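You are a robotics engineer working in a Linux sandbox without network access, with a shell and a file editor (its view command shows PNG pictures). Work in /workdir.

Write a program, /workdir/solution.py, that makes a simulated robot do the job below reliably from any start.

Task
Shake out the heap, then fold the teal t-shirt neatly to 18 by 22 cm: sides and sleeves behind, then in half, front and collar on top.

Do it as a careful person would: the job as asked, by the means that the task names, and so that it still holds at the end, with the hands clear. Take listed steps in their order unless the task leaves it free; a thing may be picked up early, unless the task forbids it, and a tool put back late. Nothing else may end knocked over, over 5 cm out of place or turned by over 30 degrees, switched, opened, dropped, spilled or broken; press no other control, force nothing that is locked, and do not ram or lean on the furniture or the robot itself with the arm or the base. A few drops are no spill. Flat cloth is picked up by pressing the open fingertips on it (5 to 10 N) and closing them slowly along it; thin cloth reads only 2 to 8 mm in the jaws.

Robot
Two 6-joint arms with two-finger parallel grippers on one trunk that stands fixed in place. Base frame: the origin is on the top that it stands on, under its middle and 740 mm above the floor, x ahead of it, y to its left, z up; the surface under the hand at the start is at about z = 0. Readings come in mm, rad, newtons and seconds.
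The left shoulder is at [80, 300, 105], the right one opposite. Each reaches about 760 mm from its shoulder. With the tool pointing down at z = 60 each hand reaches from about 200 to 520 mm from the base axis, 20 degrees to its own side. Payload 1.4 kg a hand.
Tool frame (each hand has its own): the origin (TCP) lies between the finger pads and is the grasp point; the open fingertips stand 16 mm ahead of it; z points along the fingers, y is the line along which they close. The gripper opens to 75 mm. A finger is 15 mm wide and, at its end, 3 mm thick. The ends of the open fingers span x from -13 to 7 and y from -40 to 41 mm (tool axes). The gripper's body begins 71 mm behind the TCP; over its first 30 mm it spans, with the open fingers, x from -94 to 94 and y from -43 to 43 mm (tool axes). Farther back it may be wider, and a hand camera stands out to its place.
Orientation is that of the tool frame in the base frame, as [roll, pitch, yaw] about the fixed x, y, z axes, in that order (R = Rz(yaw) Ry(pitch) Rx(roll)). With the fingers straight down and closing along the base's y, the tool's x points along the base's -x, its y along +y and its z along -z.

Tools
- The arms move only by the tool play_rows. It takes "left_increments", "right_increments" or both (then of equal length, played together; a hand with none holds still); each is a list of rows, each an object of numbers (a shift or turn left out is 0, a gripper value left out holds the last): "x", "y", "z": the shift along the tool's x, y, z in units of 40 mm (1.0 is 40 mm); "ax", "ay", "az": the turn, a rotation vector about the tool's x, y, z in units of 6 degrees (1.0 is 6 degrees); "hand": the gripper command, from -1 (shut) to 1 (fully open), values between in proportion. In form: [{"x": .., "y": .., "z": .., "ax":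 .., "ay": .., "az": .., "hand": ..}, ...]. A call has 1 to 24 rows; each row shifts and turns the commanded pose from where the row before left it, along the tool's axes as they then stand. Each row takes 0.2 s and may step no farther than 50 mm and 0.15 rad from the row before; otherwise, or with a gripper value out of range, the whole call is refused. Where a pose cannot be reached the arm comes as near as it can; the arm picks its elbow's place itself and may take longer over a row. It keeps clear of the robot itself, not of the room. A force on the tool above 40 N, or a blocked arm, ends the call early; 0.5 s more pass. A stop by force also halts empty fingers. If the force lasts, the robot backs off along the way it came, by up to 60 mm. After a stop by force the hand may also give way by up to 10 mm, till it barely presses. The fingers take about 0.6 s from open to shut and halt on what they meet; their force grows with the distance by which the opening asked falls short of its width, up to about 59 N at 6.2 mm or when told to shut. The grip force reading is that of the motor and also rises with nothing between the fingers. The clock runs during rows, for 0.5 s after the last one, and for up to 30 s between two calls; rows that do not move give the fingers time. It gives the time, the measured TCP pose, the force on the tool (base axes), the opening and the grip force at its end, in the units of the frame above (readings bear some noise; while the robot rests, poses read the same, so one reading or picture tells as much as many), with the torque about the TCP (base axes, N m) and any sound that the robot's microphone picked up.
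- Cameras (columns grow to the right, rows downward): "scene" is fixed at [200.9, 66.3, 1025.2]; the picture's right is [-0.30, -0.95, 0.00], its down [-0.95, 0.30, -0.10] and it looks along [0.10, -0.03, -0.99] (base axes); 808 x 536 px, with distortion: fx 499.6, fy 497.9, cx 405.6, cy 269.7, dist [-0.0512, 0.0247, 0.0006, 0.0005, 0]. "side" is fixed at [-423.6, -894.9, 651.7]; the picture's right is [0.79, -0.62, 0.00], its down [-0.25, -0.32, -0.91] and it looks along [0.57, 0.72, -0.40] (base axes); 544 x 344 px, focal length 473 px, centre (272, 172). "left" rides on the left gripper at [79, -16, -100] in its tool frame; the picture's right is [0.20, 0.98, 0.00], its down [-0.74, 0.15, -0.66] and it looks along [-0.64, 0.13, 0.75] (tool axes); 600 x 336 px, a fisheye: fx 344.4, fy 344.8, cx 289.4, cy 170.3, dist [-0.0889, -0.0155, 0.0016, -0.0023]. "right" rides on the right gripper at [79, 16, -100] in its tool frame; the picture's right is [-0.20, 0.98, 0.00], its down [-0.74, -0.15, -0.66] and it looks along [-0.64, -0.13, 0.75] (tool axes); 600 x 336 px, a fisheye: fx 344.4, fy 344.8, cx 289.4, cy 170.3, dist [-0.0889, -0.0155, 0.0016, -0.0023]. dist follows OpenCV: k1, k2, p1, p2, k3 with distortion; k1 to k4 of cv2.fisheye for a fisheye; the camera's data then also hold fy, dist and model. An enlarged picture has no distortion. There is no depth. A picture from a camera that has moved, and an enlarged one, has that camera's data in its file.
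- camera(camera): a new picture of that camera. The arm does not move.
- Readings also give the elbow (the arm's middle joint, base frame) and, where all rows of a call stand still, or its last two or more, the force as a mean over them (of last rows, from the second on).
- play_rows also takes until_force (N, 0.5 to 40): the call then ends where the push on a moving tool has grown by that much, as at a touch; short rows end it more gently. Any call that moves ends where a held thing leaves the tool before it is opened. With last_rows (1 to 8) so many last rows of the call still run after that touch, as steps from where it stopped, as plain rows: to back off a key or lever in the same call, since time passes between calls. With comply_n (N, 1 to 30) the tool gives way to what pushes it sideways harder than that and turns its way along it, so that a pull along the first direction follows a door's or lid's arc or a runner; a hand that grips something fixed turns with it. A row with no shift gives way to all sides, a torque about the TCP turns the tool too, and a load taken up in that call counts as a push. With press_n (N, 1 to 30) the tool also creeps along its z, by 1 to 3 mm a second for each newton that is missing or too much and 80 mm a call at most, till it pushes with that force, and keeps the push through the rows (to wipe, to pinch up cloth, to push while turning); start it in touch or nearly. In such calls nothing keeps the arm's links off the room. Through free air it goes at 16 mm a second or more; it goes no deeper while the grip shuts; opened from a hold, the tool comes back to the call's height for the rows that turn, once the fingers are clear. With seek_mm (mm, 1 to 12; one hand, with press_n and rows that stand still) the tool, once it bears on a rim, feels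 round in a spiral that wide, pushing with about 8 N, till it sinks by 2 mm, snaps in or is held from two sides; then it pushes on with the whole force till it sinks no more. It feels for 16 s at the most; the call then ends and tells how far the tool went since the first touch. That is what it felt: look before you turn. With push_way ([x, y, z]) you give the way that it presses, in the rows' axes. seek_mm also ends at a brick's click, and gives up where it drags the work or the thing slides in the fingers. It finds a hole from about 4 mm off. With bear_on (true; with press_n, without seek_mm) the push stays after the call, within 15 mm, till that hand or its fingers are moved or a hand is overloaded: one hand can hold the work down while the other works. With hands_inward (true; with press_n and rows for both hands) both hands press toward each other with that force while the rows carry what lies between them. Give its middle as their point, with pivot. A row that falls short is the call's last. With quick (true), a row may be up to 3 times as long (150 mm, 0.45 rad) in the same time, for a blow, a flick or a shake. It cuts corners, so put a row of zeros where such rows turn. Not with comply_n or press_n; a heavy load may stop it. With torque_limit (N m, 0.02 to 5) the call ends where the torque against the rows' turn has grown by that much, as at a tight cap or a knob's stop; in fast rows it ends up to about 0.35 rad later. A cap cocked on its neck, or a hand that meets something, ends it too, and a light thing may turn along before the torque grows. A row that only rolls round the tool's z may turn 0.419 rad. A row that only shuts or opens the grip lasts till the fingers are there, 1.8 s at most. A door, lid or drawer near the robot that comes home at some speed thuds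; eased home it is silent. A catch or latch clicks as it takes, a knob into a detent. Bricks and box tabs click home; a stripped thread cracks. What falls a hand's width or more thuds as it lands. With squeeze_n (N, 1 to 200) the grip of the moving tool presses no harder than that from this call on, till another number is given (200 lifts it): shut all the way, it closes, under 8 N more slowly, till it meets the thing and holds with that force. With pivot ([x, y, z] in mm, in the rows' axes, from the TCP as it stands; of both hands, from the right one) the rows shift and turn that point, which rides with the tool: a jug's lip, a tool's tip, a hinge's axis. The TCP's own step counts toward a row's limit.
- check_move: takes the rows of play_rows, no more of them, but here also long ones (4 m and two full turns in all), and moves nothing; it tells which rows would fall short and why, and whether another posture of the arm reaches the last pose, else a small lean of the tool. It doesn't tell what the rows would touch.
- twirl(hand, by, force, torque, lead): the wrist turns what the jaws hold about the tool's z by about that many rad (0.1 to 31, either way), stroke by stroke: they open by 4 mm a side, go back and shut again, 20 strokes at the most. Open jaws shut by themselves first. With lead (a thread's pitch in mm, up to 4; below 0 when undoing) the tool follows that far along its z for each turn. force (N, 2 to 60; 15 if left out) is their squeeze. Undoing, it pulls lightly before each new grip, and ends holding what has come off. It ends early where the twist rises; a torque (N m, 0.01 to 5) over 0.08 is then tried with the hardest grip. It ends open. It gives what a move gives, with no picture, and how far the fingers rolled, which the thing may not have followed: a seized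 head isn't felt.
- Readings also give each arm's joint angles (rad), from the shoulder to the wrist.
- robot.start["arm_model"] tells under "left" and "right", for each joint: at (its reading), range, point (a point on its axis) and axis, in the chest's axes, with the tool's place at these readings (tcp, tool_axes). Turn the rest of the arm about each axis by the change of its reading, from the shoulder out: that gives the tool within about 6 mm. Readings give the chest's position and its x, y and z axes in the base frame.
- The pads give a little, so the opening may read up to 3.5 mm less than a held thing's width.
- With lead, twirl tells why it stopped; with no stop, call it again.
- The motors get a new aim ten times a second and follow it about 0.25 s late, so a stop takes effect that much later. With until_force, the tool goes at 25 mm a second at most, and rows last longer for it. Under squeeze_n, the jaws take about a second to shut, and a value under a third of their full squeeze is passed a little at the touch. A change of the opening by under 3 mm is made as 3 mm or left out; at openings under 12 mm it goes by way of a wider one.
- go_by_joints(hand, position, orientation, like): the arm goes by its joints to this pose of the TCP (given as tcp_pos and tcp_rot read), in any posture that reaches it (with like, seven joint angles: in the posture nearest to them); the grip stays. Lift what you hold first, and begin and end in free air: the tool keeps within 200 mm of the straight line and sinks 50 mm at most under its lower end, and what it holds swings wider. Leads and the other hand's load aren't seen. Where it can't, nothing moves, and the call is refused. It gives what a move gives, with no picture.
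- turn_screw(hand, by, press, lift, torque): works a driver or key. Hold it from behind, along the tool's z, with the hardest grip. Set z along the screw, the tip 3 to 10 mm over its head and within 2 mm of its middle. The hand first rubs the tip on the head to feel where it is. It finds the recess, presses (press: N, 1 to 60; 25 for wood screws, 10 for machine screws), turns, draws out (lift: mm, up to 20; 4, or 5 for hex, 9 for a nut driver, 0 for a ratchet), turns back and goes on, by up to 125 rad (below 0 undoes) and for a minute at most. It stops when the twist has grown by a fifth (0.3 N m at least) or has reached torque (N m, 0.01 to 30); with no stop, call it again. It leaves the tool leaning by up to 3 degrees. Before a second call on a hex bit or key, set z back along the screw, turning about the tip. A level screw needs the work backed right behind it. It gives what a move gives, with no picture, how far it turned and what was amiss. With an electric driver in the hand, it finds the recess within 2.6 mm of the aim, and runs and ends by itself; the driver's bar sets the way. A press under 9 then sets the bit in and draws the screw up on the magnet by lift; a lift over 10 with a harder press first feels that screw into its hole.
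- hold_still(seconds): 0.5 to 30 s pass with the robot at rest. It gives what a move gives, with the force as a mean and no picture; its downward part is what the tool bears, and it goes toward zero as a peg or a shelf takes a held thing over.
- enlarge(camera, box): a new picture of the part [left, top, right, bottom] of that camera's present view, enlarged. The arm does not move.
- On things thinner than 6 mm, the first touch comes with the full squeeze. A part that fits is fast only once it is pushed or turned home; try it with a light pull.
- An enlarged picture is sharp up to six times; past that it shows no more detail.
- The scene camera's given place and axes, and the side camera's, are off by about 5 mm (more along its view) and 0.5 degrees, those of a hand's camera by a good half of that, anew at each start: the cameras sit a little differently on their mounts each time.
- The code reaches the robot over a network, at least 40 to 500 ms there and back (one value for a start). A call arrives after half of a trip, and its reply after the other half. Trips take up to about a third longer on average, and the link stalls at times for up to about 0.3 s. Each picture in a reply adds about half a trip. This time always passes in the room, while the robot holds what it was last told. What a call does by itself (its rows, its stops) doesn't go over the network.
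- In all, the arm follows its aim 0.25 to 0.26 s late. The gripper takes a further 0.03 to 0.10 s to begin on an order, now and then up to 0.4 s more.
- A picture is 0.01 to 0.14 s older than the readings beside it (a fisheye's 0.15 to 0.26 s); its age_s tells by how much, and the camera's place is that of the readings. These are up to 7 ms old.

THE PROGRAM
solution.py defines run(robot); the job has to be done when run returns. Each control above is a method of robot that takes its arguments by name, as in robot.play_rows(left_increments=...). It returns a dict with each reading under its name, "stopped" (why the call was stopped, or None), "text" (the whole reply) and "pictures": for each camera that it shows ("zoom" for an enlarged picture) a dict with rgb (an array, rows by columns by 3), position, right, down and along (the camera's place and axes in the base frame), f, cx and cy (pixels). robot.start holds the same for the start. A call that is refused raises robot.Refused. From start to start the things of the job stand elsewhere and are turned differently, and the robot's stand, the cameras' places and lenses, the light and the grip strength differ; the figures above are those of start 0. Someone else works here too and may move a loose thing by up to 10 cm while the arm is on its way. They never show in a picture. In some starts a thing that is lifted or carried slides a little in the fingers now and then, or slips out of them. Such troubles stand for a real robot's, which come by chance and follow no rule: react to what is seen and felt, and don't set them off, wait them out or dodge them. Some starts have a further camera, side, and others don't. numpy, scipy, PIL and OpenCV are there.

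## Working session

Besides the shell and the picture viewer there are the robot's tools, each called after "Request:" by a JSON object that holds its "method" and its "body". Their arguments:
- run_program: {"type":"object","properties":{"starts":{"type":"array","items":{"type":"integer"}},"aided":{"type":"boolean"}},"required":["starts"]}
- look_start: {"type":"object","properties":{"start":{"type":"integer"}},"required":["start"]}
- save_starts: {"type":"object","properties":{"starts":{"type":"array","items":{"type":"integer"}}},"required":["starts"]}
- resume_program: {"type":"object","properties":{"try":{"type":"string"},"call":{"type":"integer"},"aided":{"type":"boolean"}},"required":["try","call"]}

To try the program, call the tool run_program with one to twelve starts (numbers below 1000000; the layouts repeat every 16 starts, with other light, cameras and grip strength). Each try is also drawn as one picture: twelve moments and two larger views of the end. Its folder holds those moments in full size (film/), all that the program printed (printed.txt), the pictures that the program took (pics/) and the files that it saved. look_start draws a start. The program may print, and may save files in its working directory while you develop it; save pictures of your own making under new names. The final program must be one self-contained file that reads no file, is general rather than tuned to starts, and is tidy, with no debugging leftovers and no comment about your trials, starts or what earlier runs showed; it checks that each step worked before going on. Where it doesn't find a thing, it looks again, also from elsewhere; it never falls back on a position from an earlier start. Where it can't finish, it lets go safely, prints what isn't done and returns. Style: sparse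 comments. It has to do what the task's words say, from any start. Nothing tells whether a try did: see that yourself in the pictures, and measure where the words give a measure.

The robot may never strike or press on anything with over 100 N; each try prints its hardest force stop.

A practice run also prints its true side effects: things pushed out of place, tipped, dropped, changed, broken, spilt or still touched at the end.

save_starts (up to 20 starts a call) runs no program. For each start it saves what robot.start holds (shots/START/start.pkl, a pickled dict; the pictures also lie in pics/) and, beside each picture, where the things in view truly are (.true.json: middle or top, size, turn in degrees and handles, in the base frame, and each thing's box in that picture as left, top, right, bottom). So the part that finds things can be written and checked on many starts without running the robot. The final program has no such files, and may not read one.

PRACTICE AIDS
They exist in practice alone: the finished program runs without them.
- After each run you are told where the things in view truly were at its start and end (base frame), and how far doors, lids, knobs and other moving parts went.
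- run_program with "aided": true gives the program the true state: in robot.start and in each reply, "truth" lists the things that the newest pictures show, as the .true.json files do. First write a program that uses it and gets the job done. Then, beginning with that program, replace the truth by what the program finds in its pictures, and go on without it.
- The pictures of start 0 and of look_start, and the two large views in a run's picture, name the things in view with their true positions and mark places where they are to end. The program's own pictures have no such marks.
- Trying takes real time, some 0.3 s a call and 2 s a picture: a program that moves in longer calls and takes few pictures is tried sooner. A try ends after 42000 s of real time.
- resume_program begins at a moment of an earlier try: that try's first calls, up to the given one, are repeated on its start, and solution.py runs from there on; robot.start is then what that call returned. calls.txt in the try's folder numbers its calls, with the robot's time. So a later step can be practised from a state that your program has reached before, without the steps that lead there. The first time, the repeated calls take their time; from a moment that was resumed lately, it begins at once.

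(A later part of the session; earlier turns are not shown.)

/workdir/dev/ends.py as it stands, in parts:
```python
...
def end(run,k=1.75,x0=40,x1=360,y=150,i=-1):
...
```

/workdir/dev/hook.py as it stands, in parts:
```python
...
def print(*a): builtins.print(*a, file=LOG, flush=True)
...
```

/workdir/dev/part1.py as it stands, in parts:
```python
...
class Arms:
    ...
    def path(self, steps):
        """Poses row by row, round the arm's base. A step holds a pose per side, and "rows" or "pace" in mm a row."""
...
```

View /workdir/tmp.png

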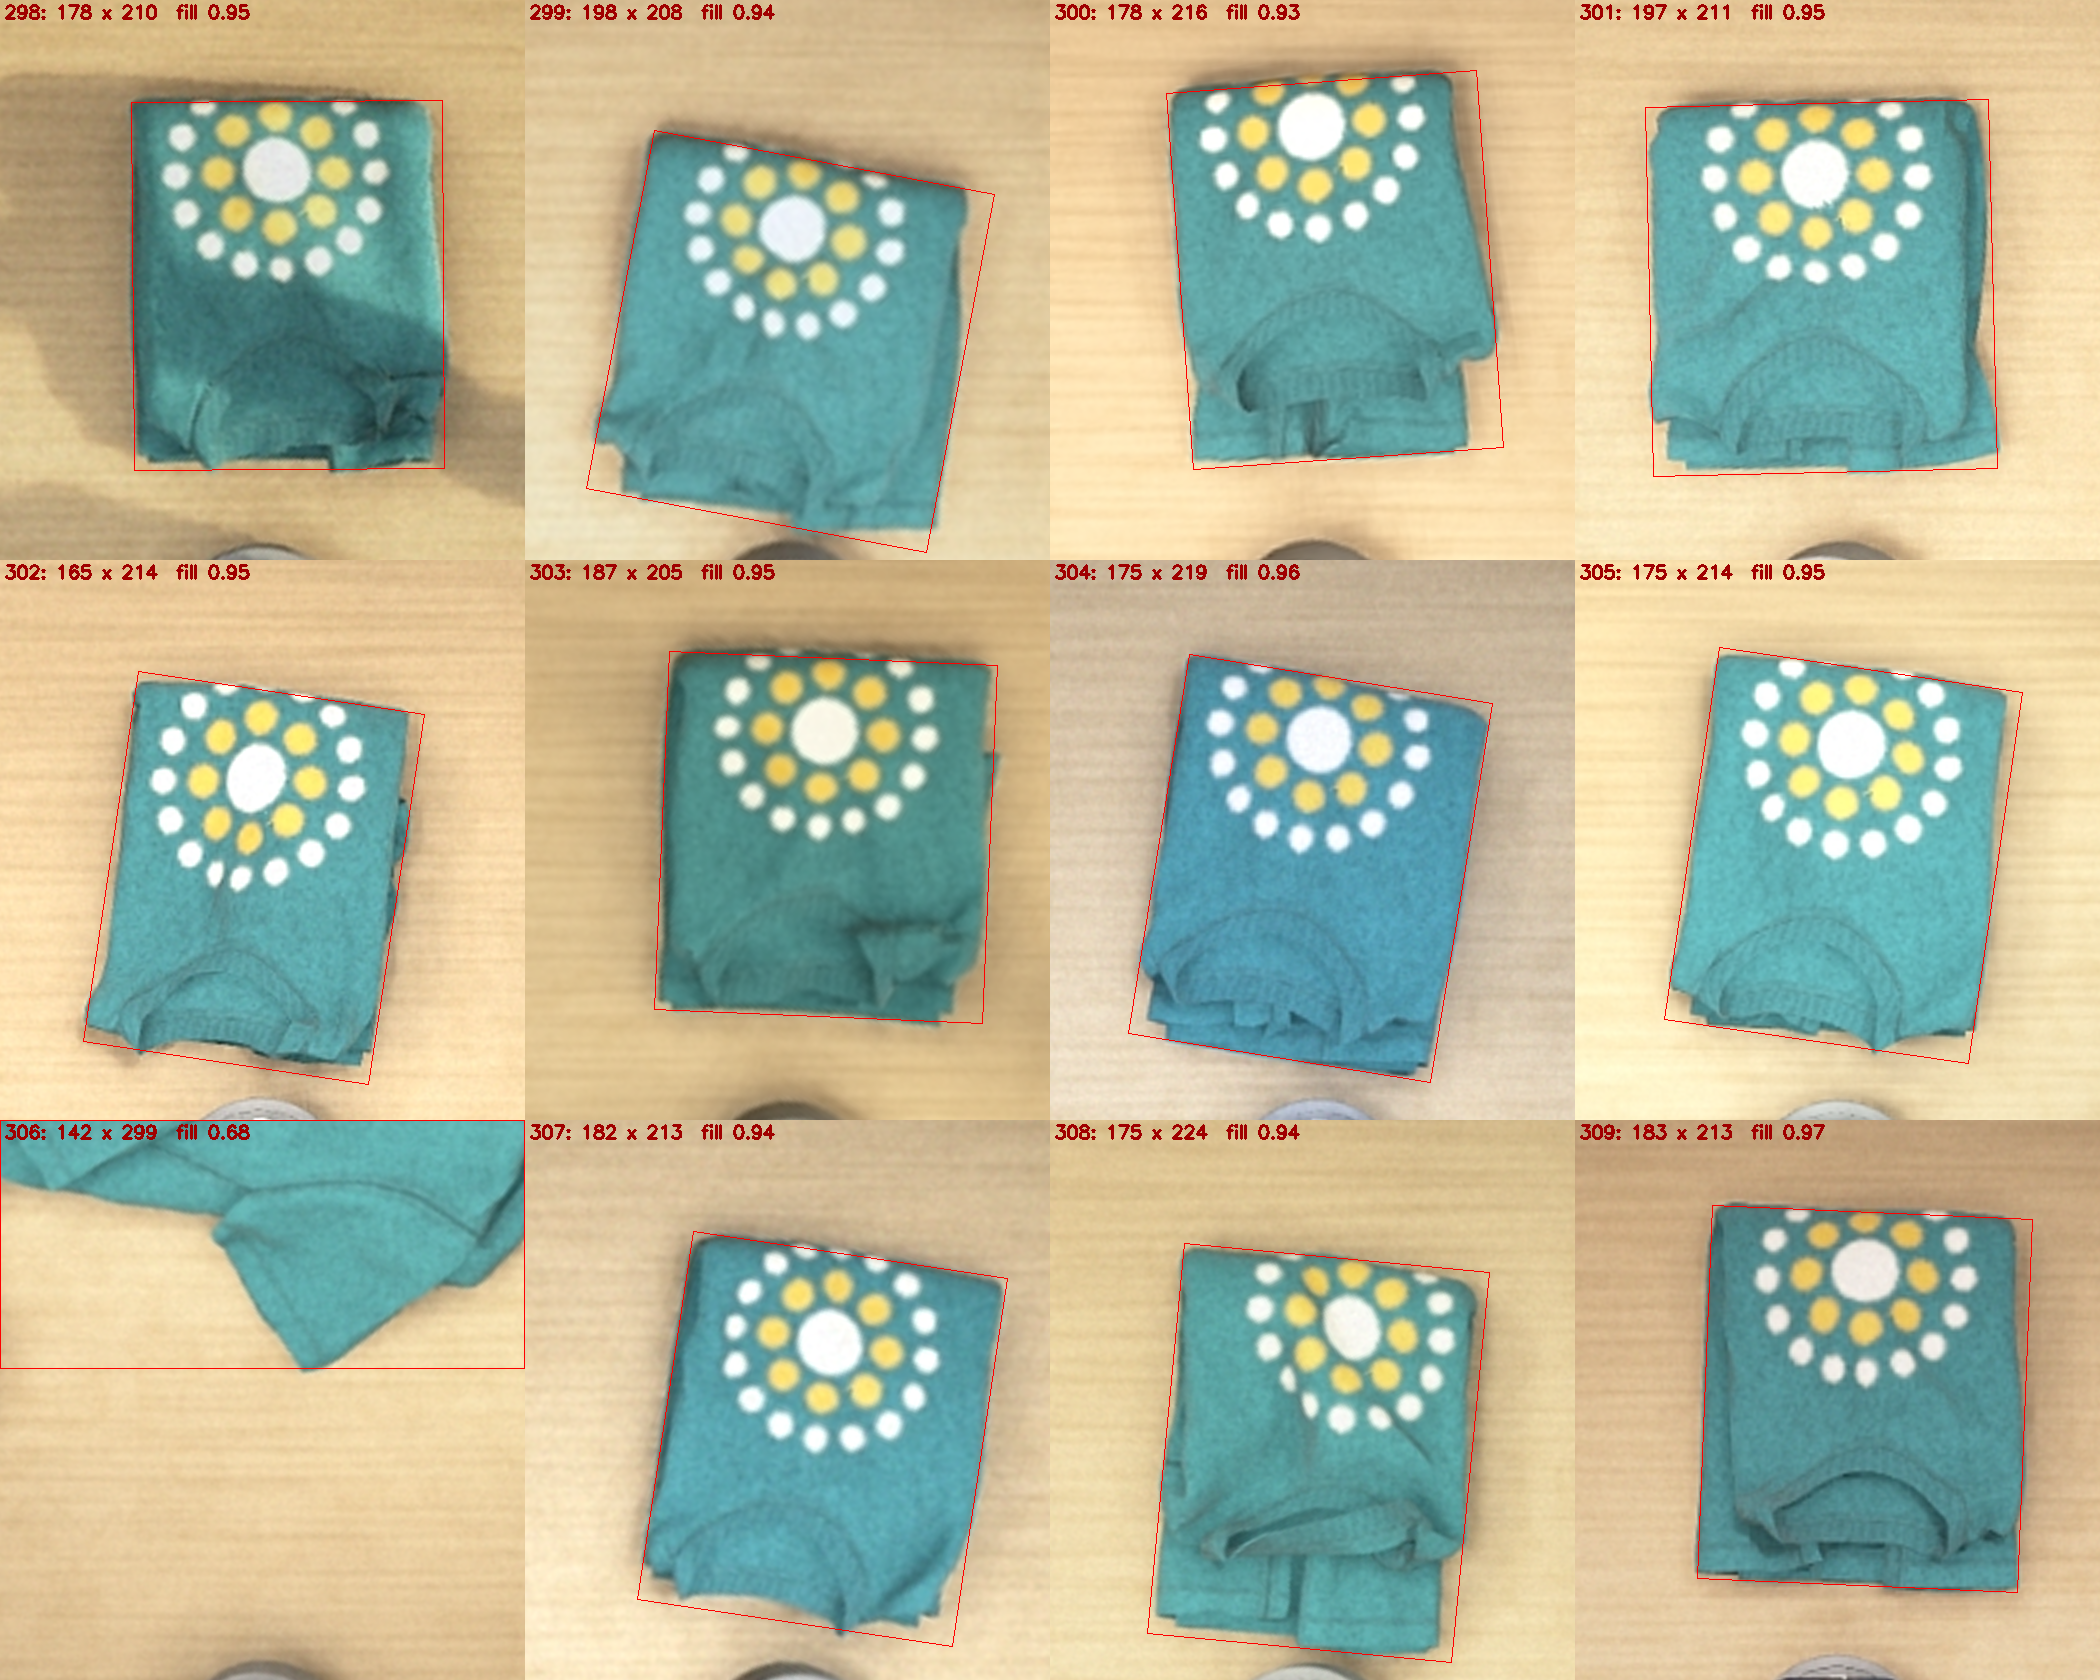

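```bash
cd /workdir; for d in runs/041_*; do echo "$d $(stat -c %y $d/solution.py | cut -c12-19) $(stat -c %y $d/pics/000_scene.png | cut -c12-19) $(stat -c %y $d/calls.txt | cut -c12-19) $(stat -c %y $d/film.png | cut -c12-19)"; done; for n in 308 300; do tail -22 runs/041_start$n/calls.txt | tr '\n' ';'; echo; ls runs/041_start$n/pics | grep scene.png | tail -5; done
```

```text
runs/041_start298 00:18:17 00:00:00 00:00:00 00:00:00
runs/041_start299 00:17:27 00:00:00 00:00:00 00:00:00
runs/041_start300 00:17:26 00:00:00 00:00:00 00:00:00
runs/041_start301 00:18:12 00:00:00 00:00:00 00:00:00
runs/041_start302 00:18:17 00:00:00 00:00:00 00:00:00
runs/041_start303 00:17:26 00:00:00 00:00:00 00:00:00
runs/041_start304 00:17:26 00:00:00 00:00:00 00:00:00
runs/041_start305 00:18:17 00:00:00 00:00:00 00:00:00
runs/041_start306 00:17:27 00:00:00 00:00:00 00:00:00
runs/041_start307 00:18:16 00:00:00 00:00:00 00:00:00
runs/041_start308 00:17:26 00:00:00 00:00:00 00:00:00
runs/041_start309 00:18:16 00:00:00 00:00:00 00:00:00
64 114.3 s camera;65 117.7 s play_rows;66 117.8 s camera;67 118.0 s camera;68 118.1 s camera;69 118.3 s camera;70 120.3 s play_rows;71 120.4 s camera;72 121.7 s play_rows;73 122.9 s play_rows;74 125.0 s play_rows;75 125.1 s camera;76 125.3 s check_move;77 125.4 s check_move;78 125.5 s check_move;79 129.6 s play_rows;80 130.6 s play_rows;81 131.6 s play_rows;82 133.0 s play_rows;83 134.4 s play_rows;84 136.4 s play_rows;85 136.5 s camera;
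078_scene.png
079_scene.png
081_scene.png
085_scene.png
096_scene.png
62 133.1 s play_rows;63 133.2 s camera;64 141.7 s play_rows;65 141.9 s camera;66 142.2 s camera;67 142.5 s camera;68 142.8 s camera;69 144.9 s play_rows;70 145.1 s camera;71 146.5 s play_rows;72 147.8 s play_rows;73 150.3 s play_rows;74 150.5 s camera;75 150.8 s check_move;76 151.0 s check_move;77 155.1 s play_rows;78 156.2 s play_rows;79 157.3 s play_rows;80 158.8 s play_rows;81 160.3 s play_rows;82 162.4 s play_rows;83 162.6 s camera;
079_scene.png
080_scene.png
082_scene.png
086_scene.png
096_scene.png
```

View /workdir/runs/041_start308/film.png

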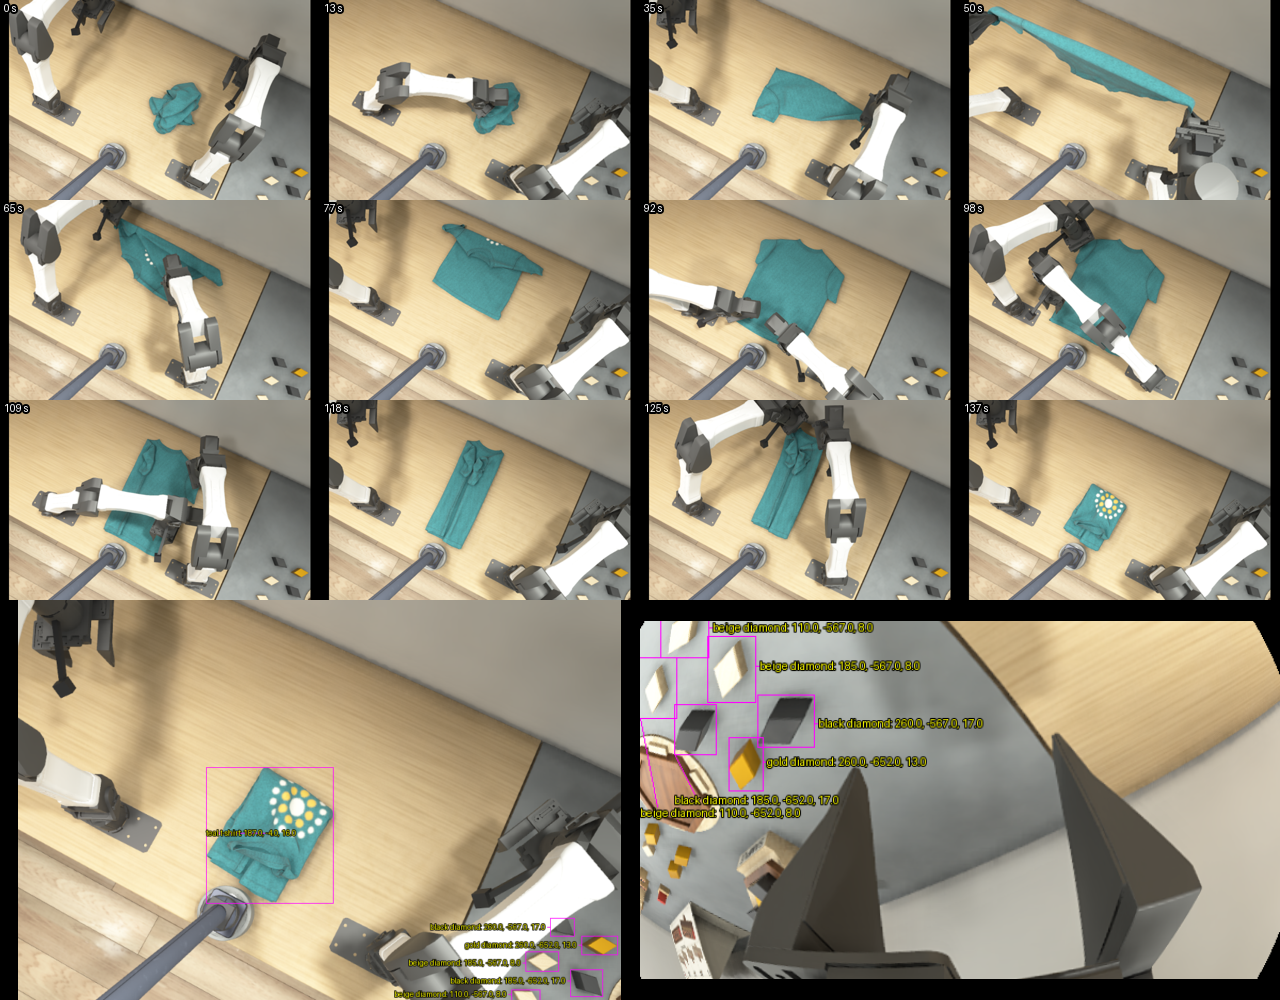

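View /workdir/runs/041_start306/film.png

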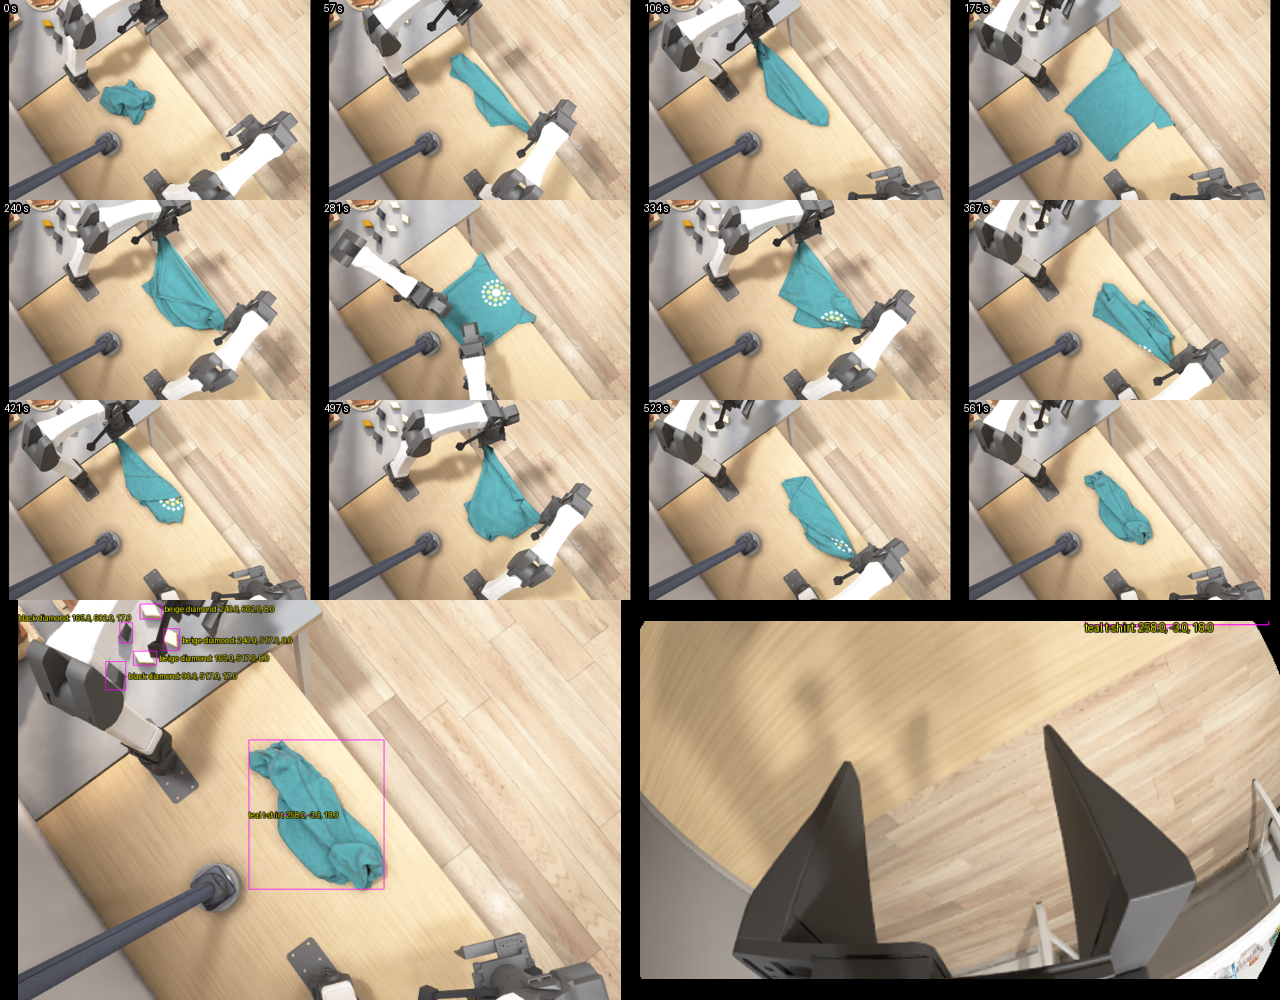

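```bash
cd /workdir; for d in runs/041_*; do echo "$d $(stat -c '%z|%w' $d/calls.txt | cut -c12-19,47-56) $(stat -c %z $d/film.png | cut -c12-19) $(stat -c %y $d | cut -c12-19) $(tail -1 $d/calls.txt)"; done; cat > /tmp/v.py <<'EOF'
import sys; sys.path.insert(0,'/workdir/dev'); import warnings; warnings.simplefilter('ignore')
from ends import *
ims=[end(f'runs/041_start{n}',1.0,30,580,230,i) for n in (308,300) for i in (-4,-2,-1)]
fs=sorted(glob.glob('runs/041_start306/pics/*_scene.png')); print(len(fs))
cam=[l.split() for l in open('runs/041_start306/calls.txt') if 'camera' in l]
idx=[i+1 for i,c in enumerate(cam) if 170<float(c[1])<215]; print([(i,cam[i-1][1]) for i in idx])
ims+=[end('runs/041_start306',1.0,30,580,230,i) for i in idx[:6]]; ims+=[ims[0]*0]*(-len(ims)%3)
cv2.imwrite('tmp.png',np.vstack([np.hstack(ims[i:i+3]) for i in range(0,len(ims),3)]))
EOF
python3 /tmp/v.py
```

```text
runs/041_start298 02:07:43 02:07:43. 02:07:43 02:07:43 84 162.2 s camera
runs/041_start299 02:11:49 02:11:49. 02:11:49 02:11:49 90 166.3 s camera
runs/041_start300 02:05:42 02:05:42. 02:05:42 02:05:42 83 162.6 s camera
runs/041_start301 02:51:41 02:51:41. 02:51:41 02:51:41 169 318.1 s camera
runs/041_start302 02:02:47 02:02:47. 02:02:47 02:02:47 87 146.0 s camera
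runs/041_start303 02:05:54 02:05:54. 02:05:54 02:05:54 84 149.2 s camera
runs/041_start304 02:05:18 02:05:18. 02:05:18 02:05:18 83 148.1 s camera
runs/041_start305 03:23:02 03:23:02. 03:23:02 03:23:03 207 444.5 s camera
runs/041_start306 03:57:12 03:57:12. 03:57:12 03:57:12 267 560.8 s play_rows
runs/041_start307 02:08:02 02:08:02. 02:08:02 02:08:02 82 153.1 s camera
runs/041_start308 02:01:35 02:01:35. 02:01:35 02:01:35 85 136.5 s camera
runs/041_start309 02:09:09 02:09:09. 02:09:09 02:09:09 83 173.4 s camera
308: 164 x 440  fill 0.96 079_scene.png
308: 168 x 458  fill 0.91 085_scene.png
308: 173 x 220  fill 0.94 096_scene.png
300: 163 x 428  fill 0.94 080_scene.png
300: 159 x 426  fill 0.85 086_scene.png
300: 177 x 215  fill 0.93 096_scene.png
51
[(15, '171.3'), (16, '175.0'), (17, '175.2'), (18, '178.0'), (19, '183.3'), (20, '186.9'), (21, '188.8'), (22, '191.9'), (23, '207.0')]
306: 328 x 421  fill 0.76 097_scene.png
306: 347 x 420  fill 0.82 099_scene.png
306: 347 x 419  fill 0.83 100_scene.png
306: 254 x 376  fill 0.79 103_scene.png
306: 309 x 334  fill 0.64 107_scene.png
306: 344 x 353  fill 0.78 109_scene.png
```

View /workdir/tmp.png

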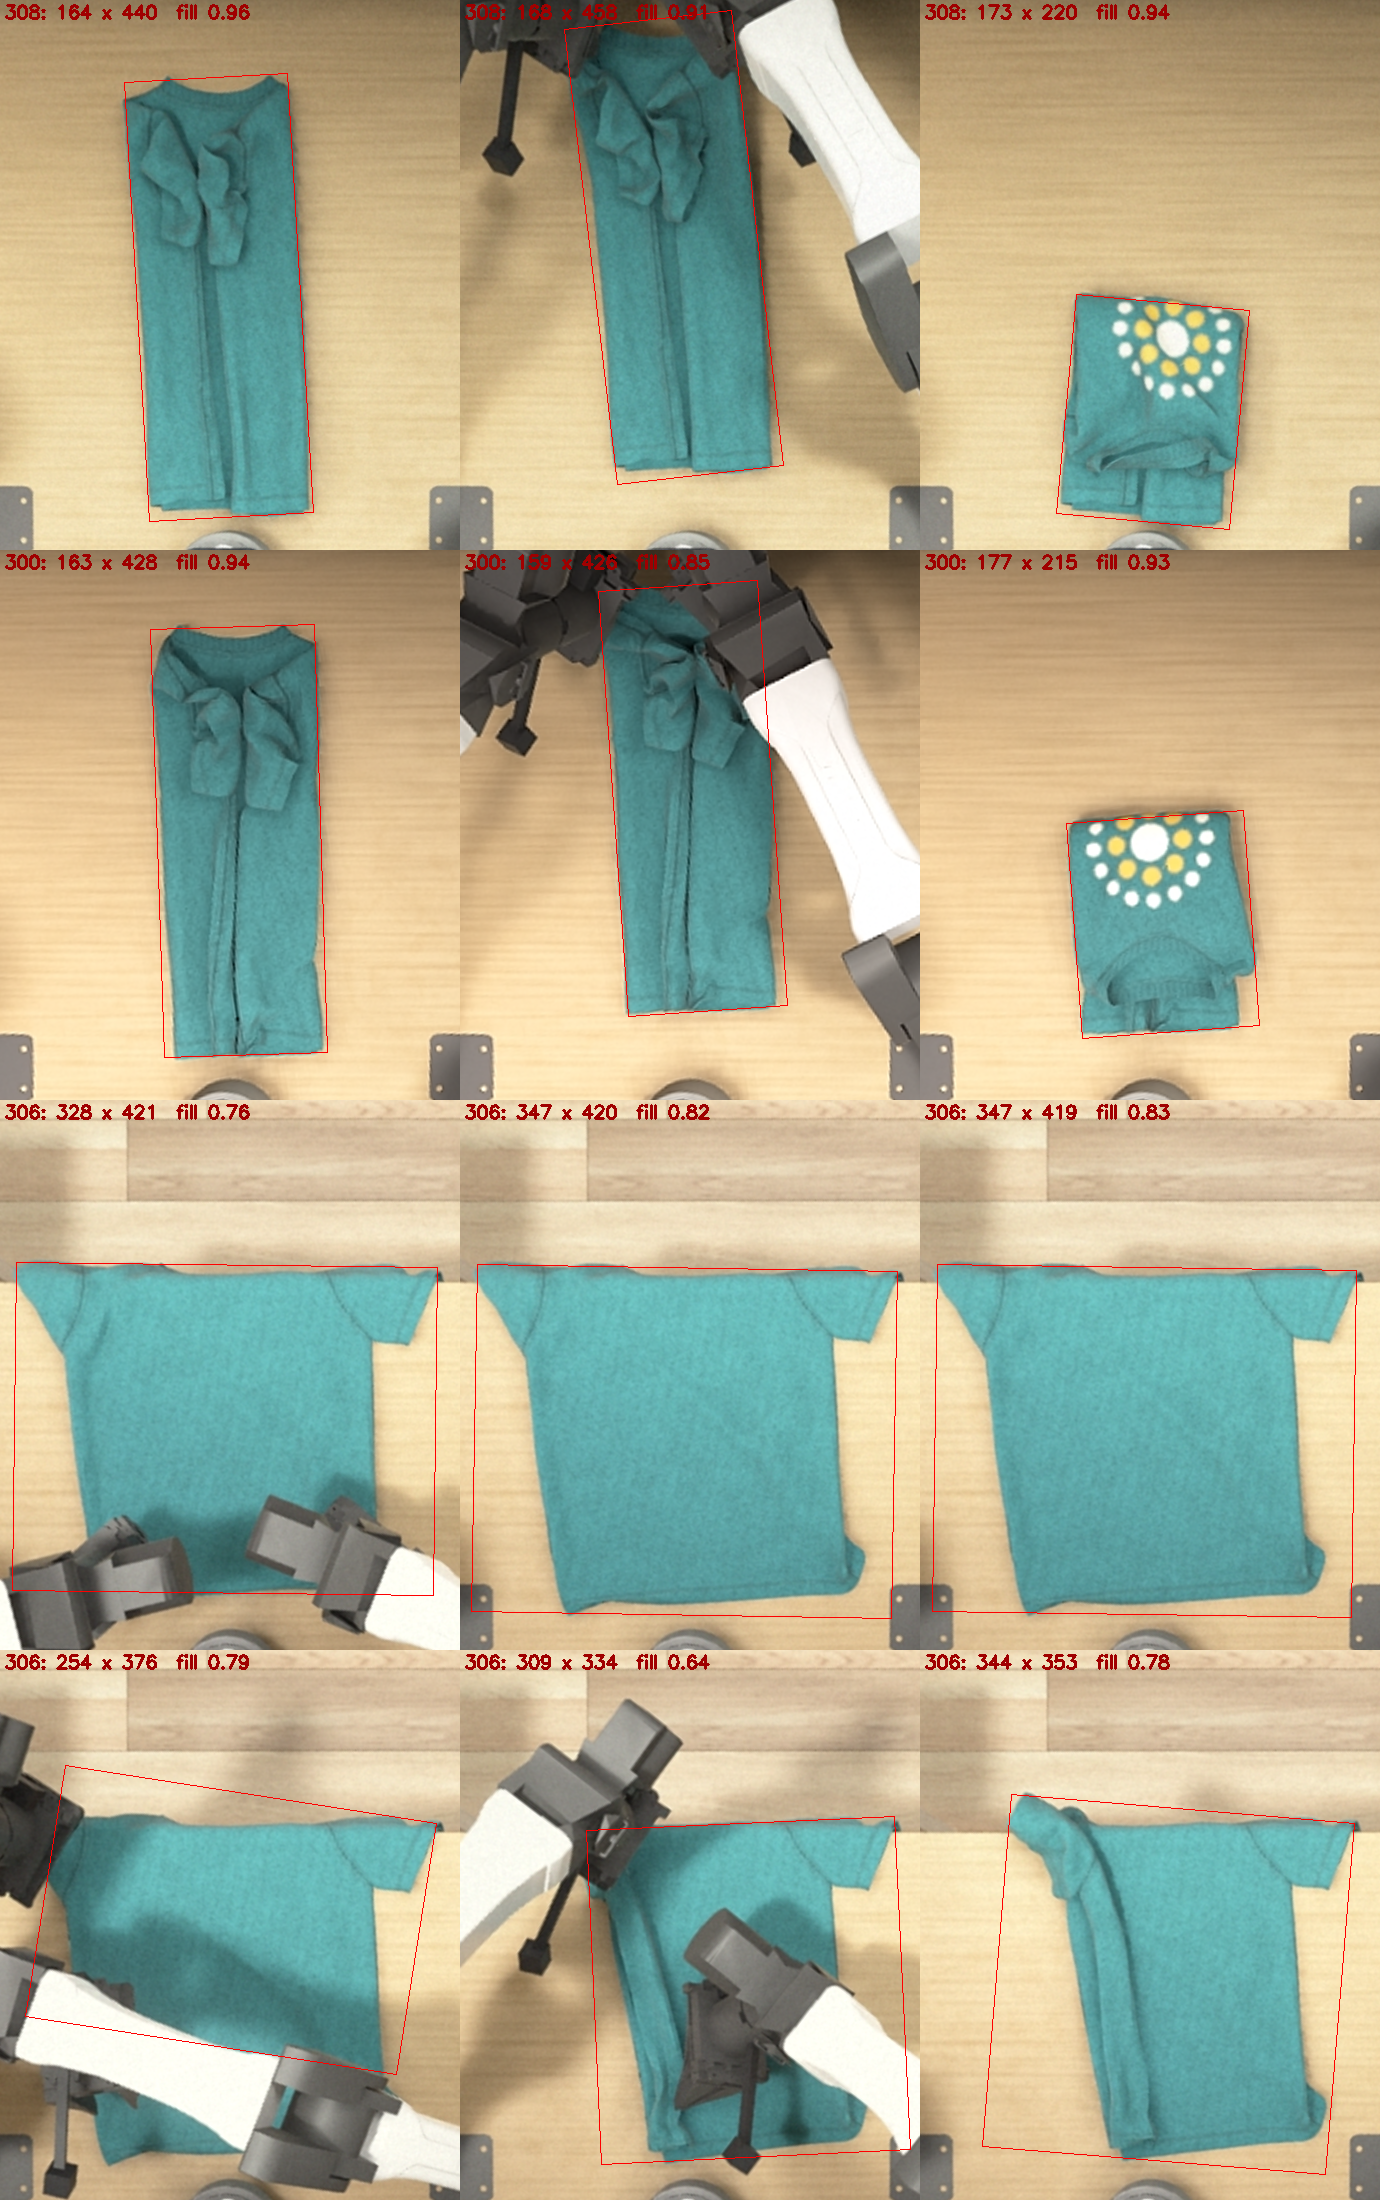

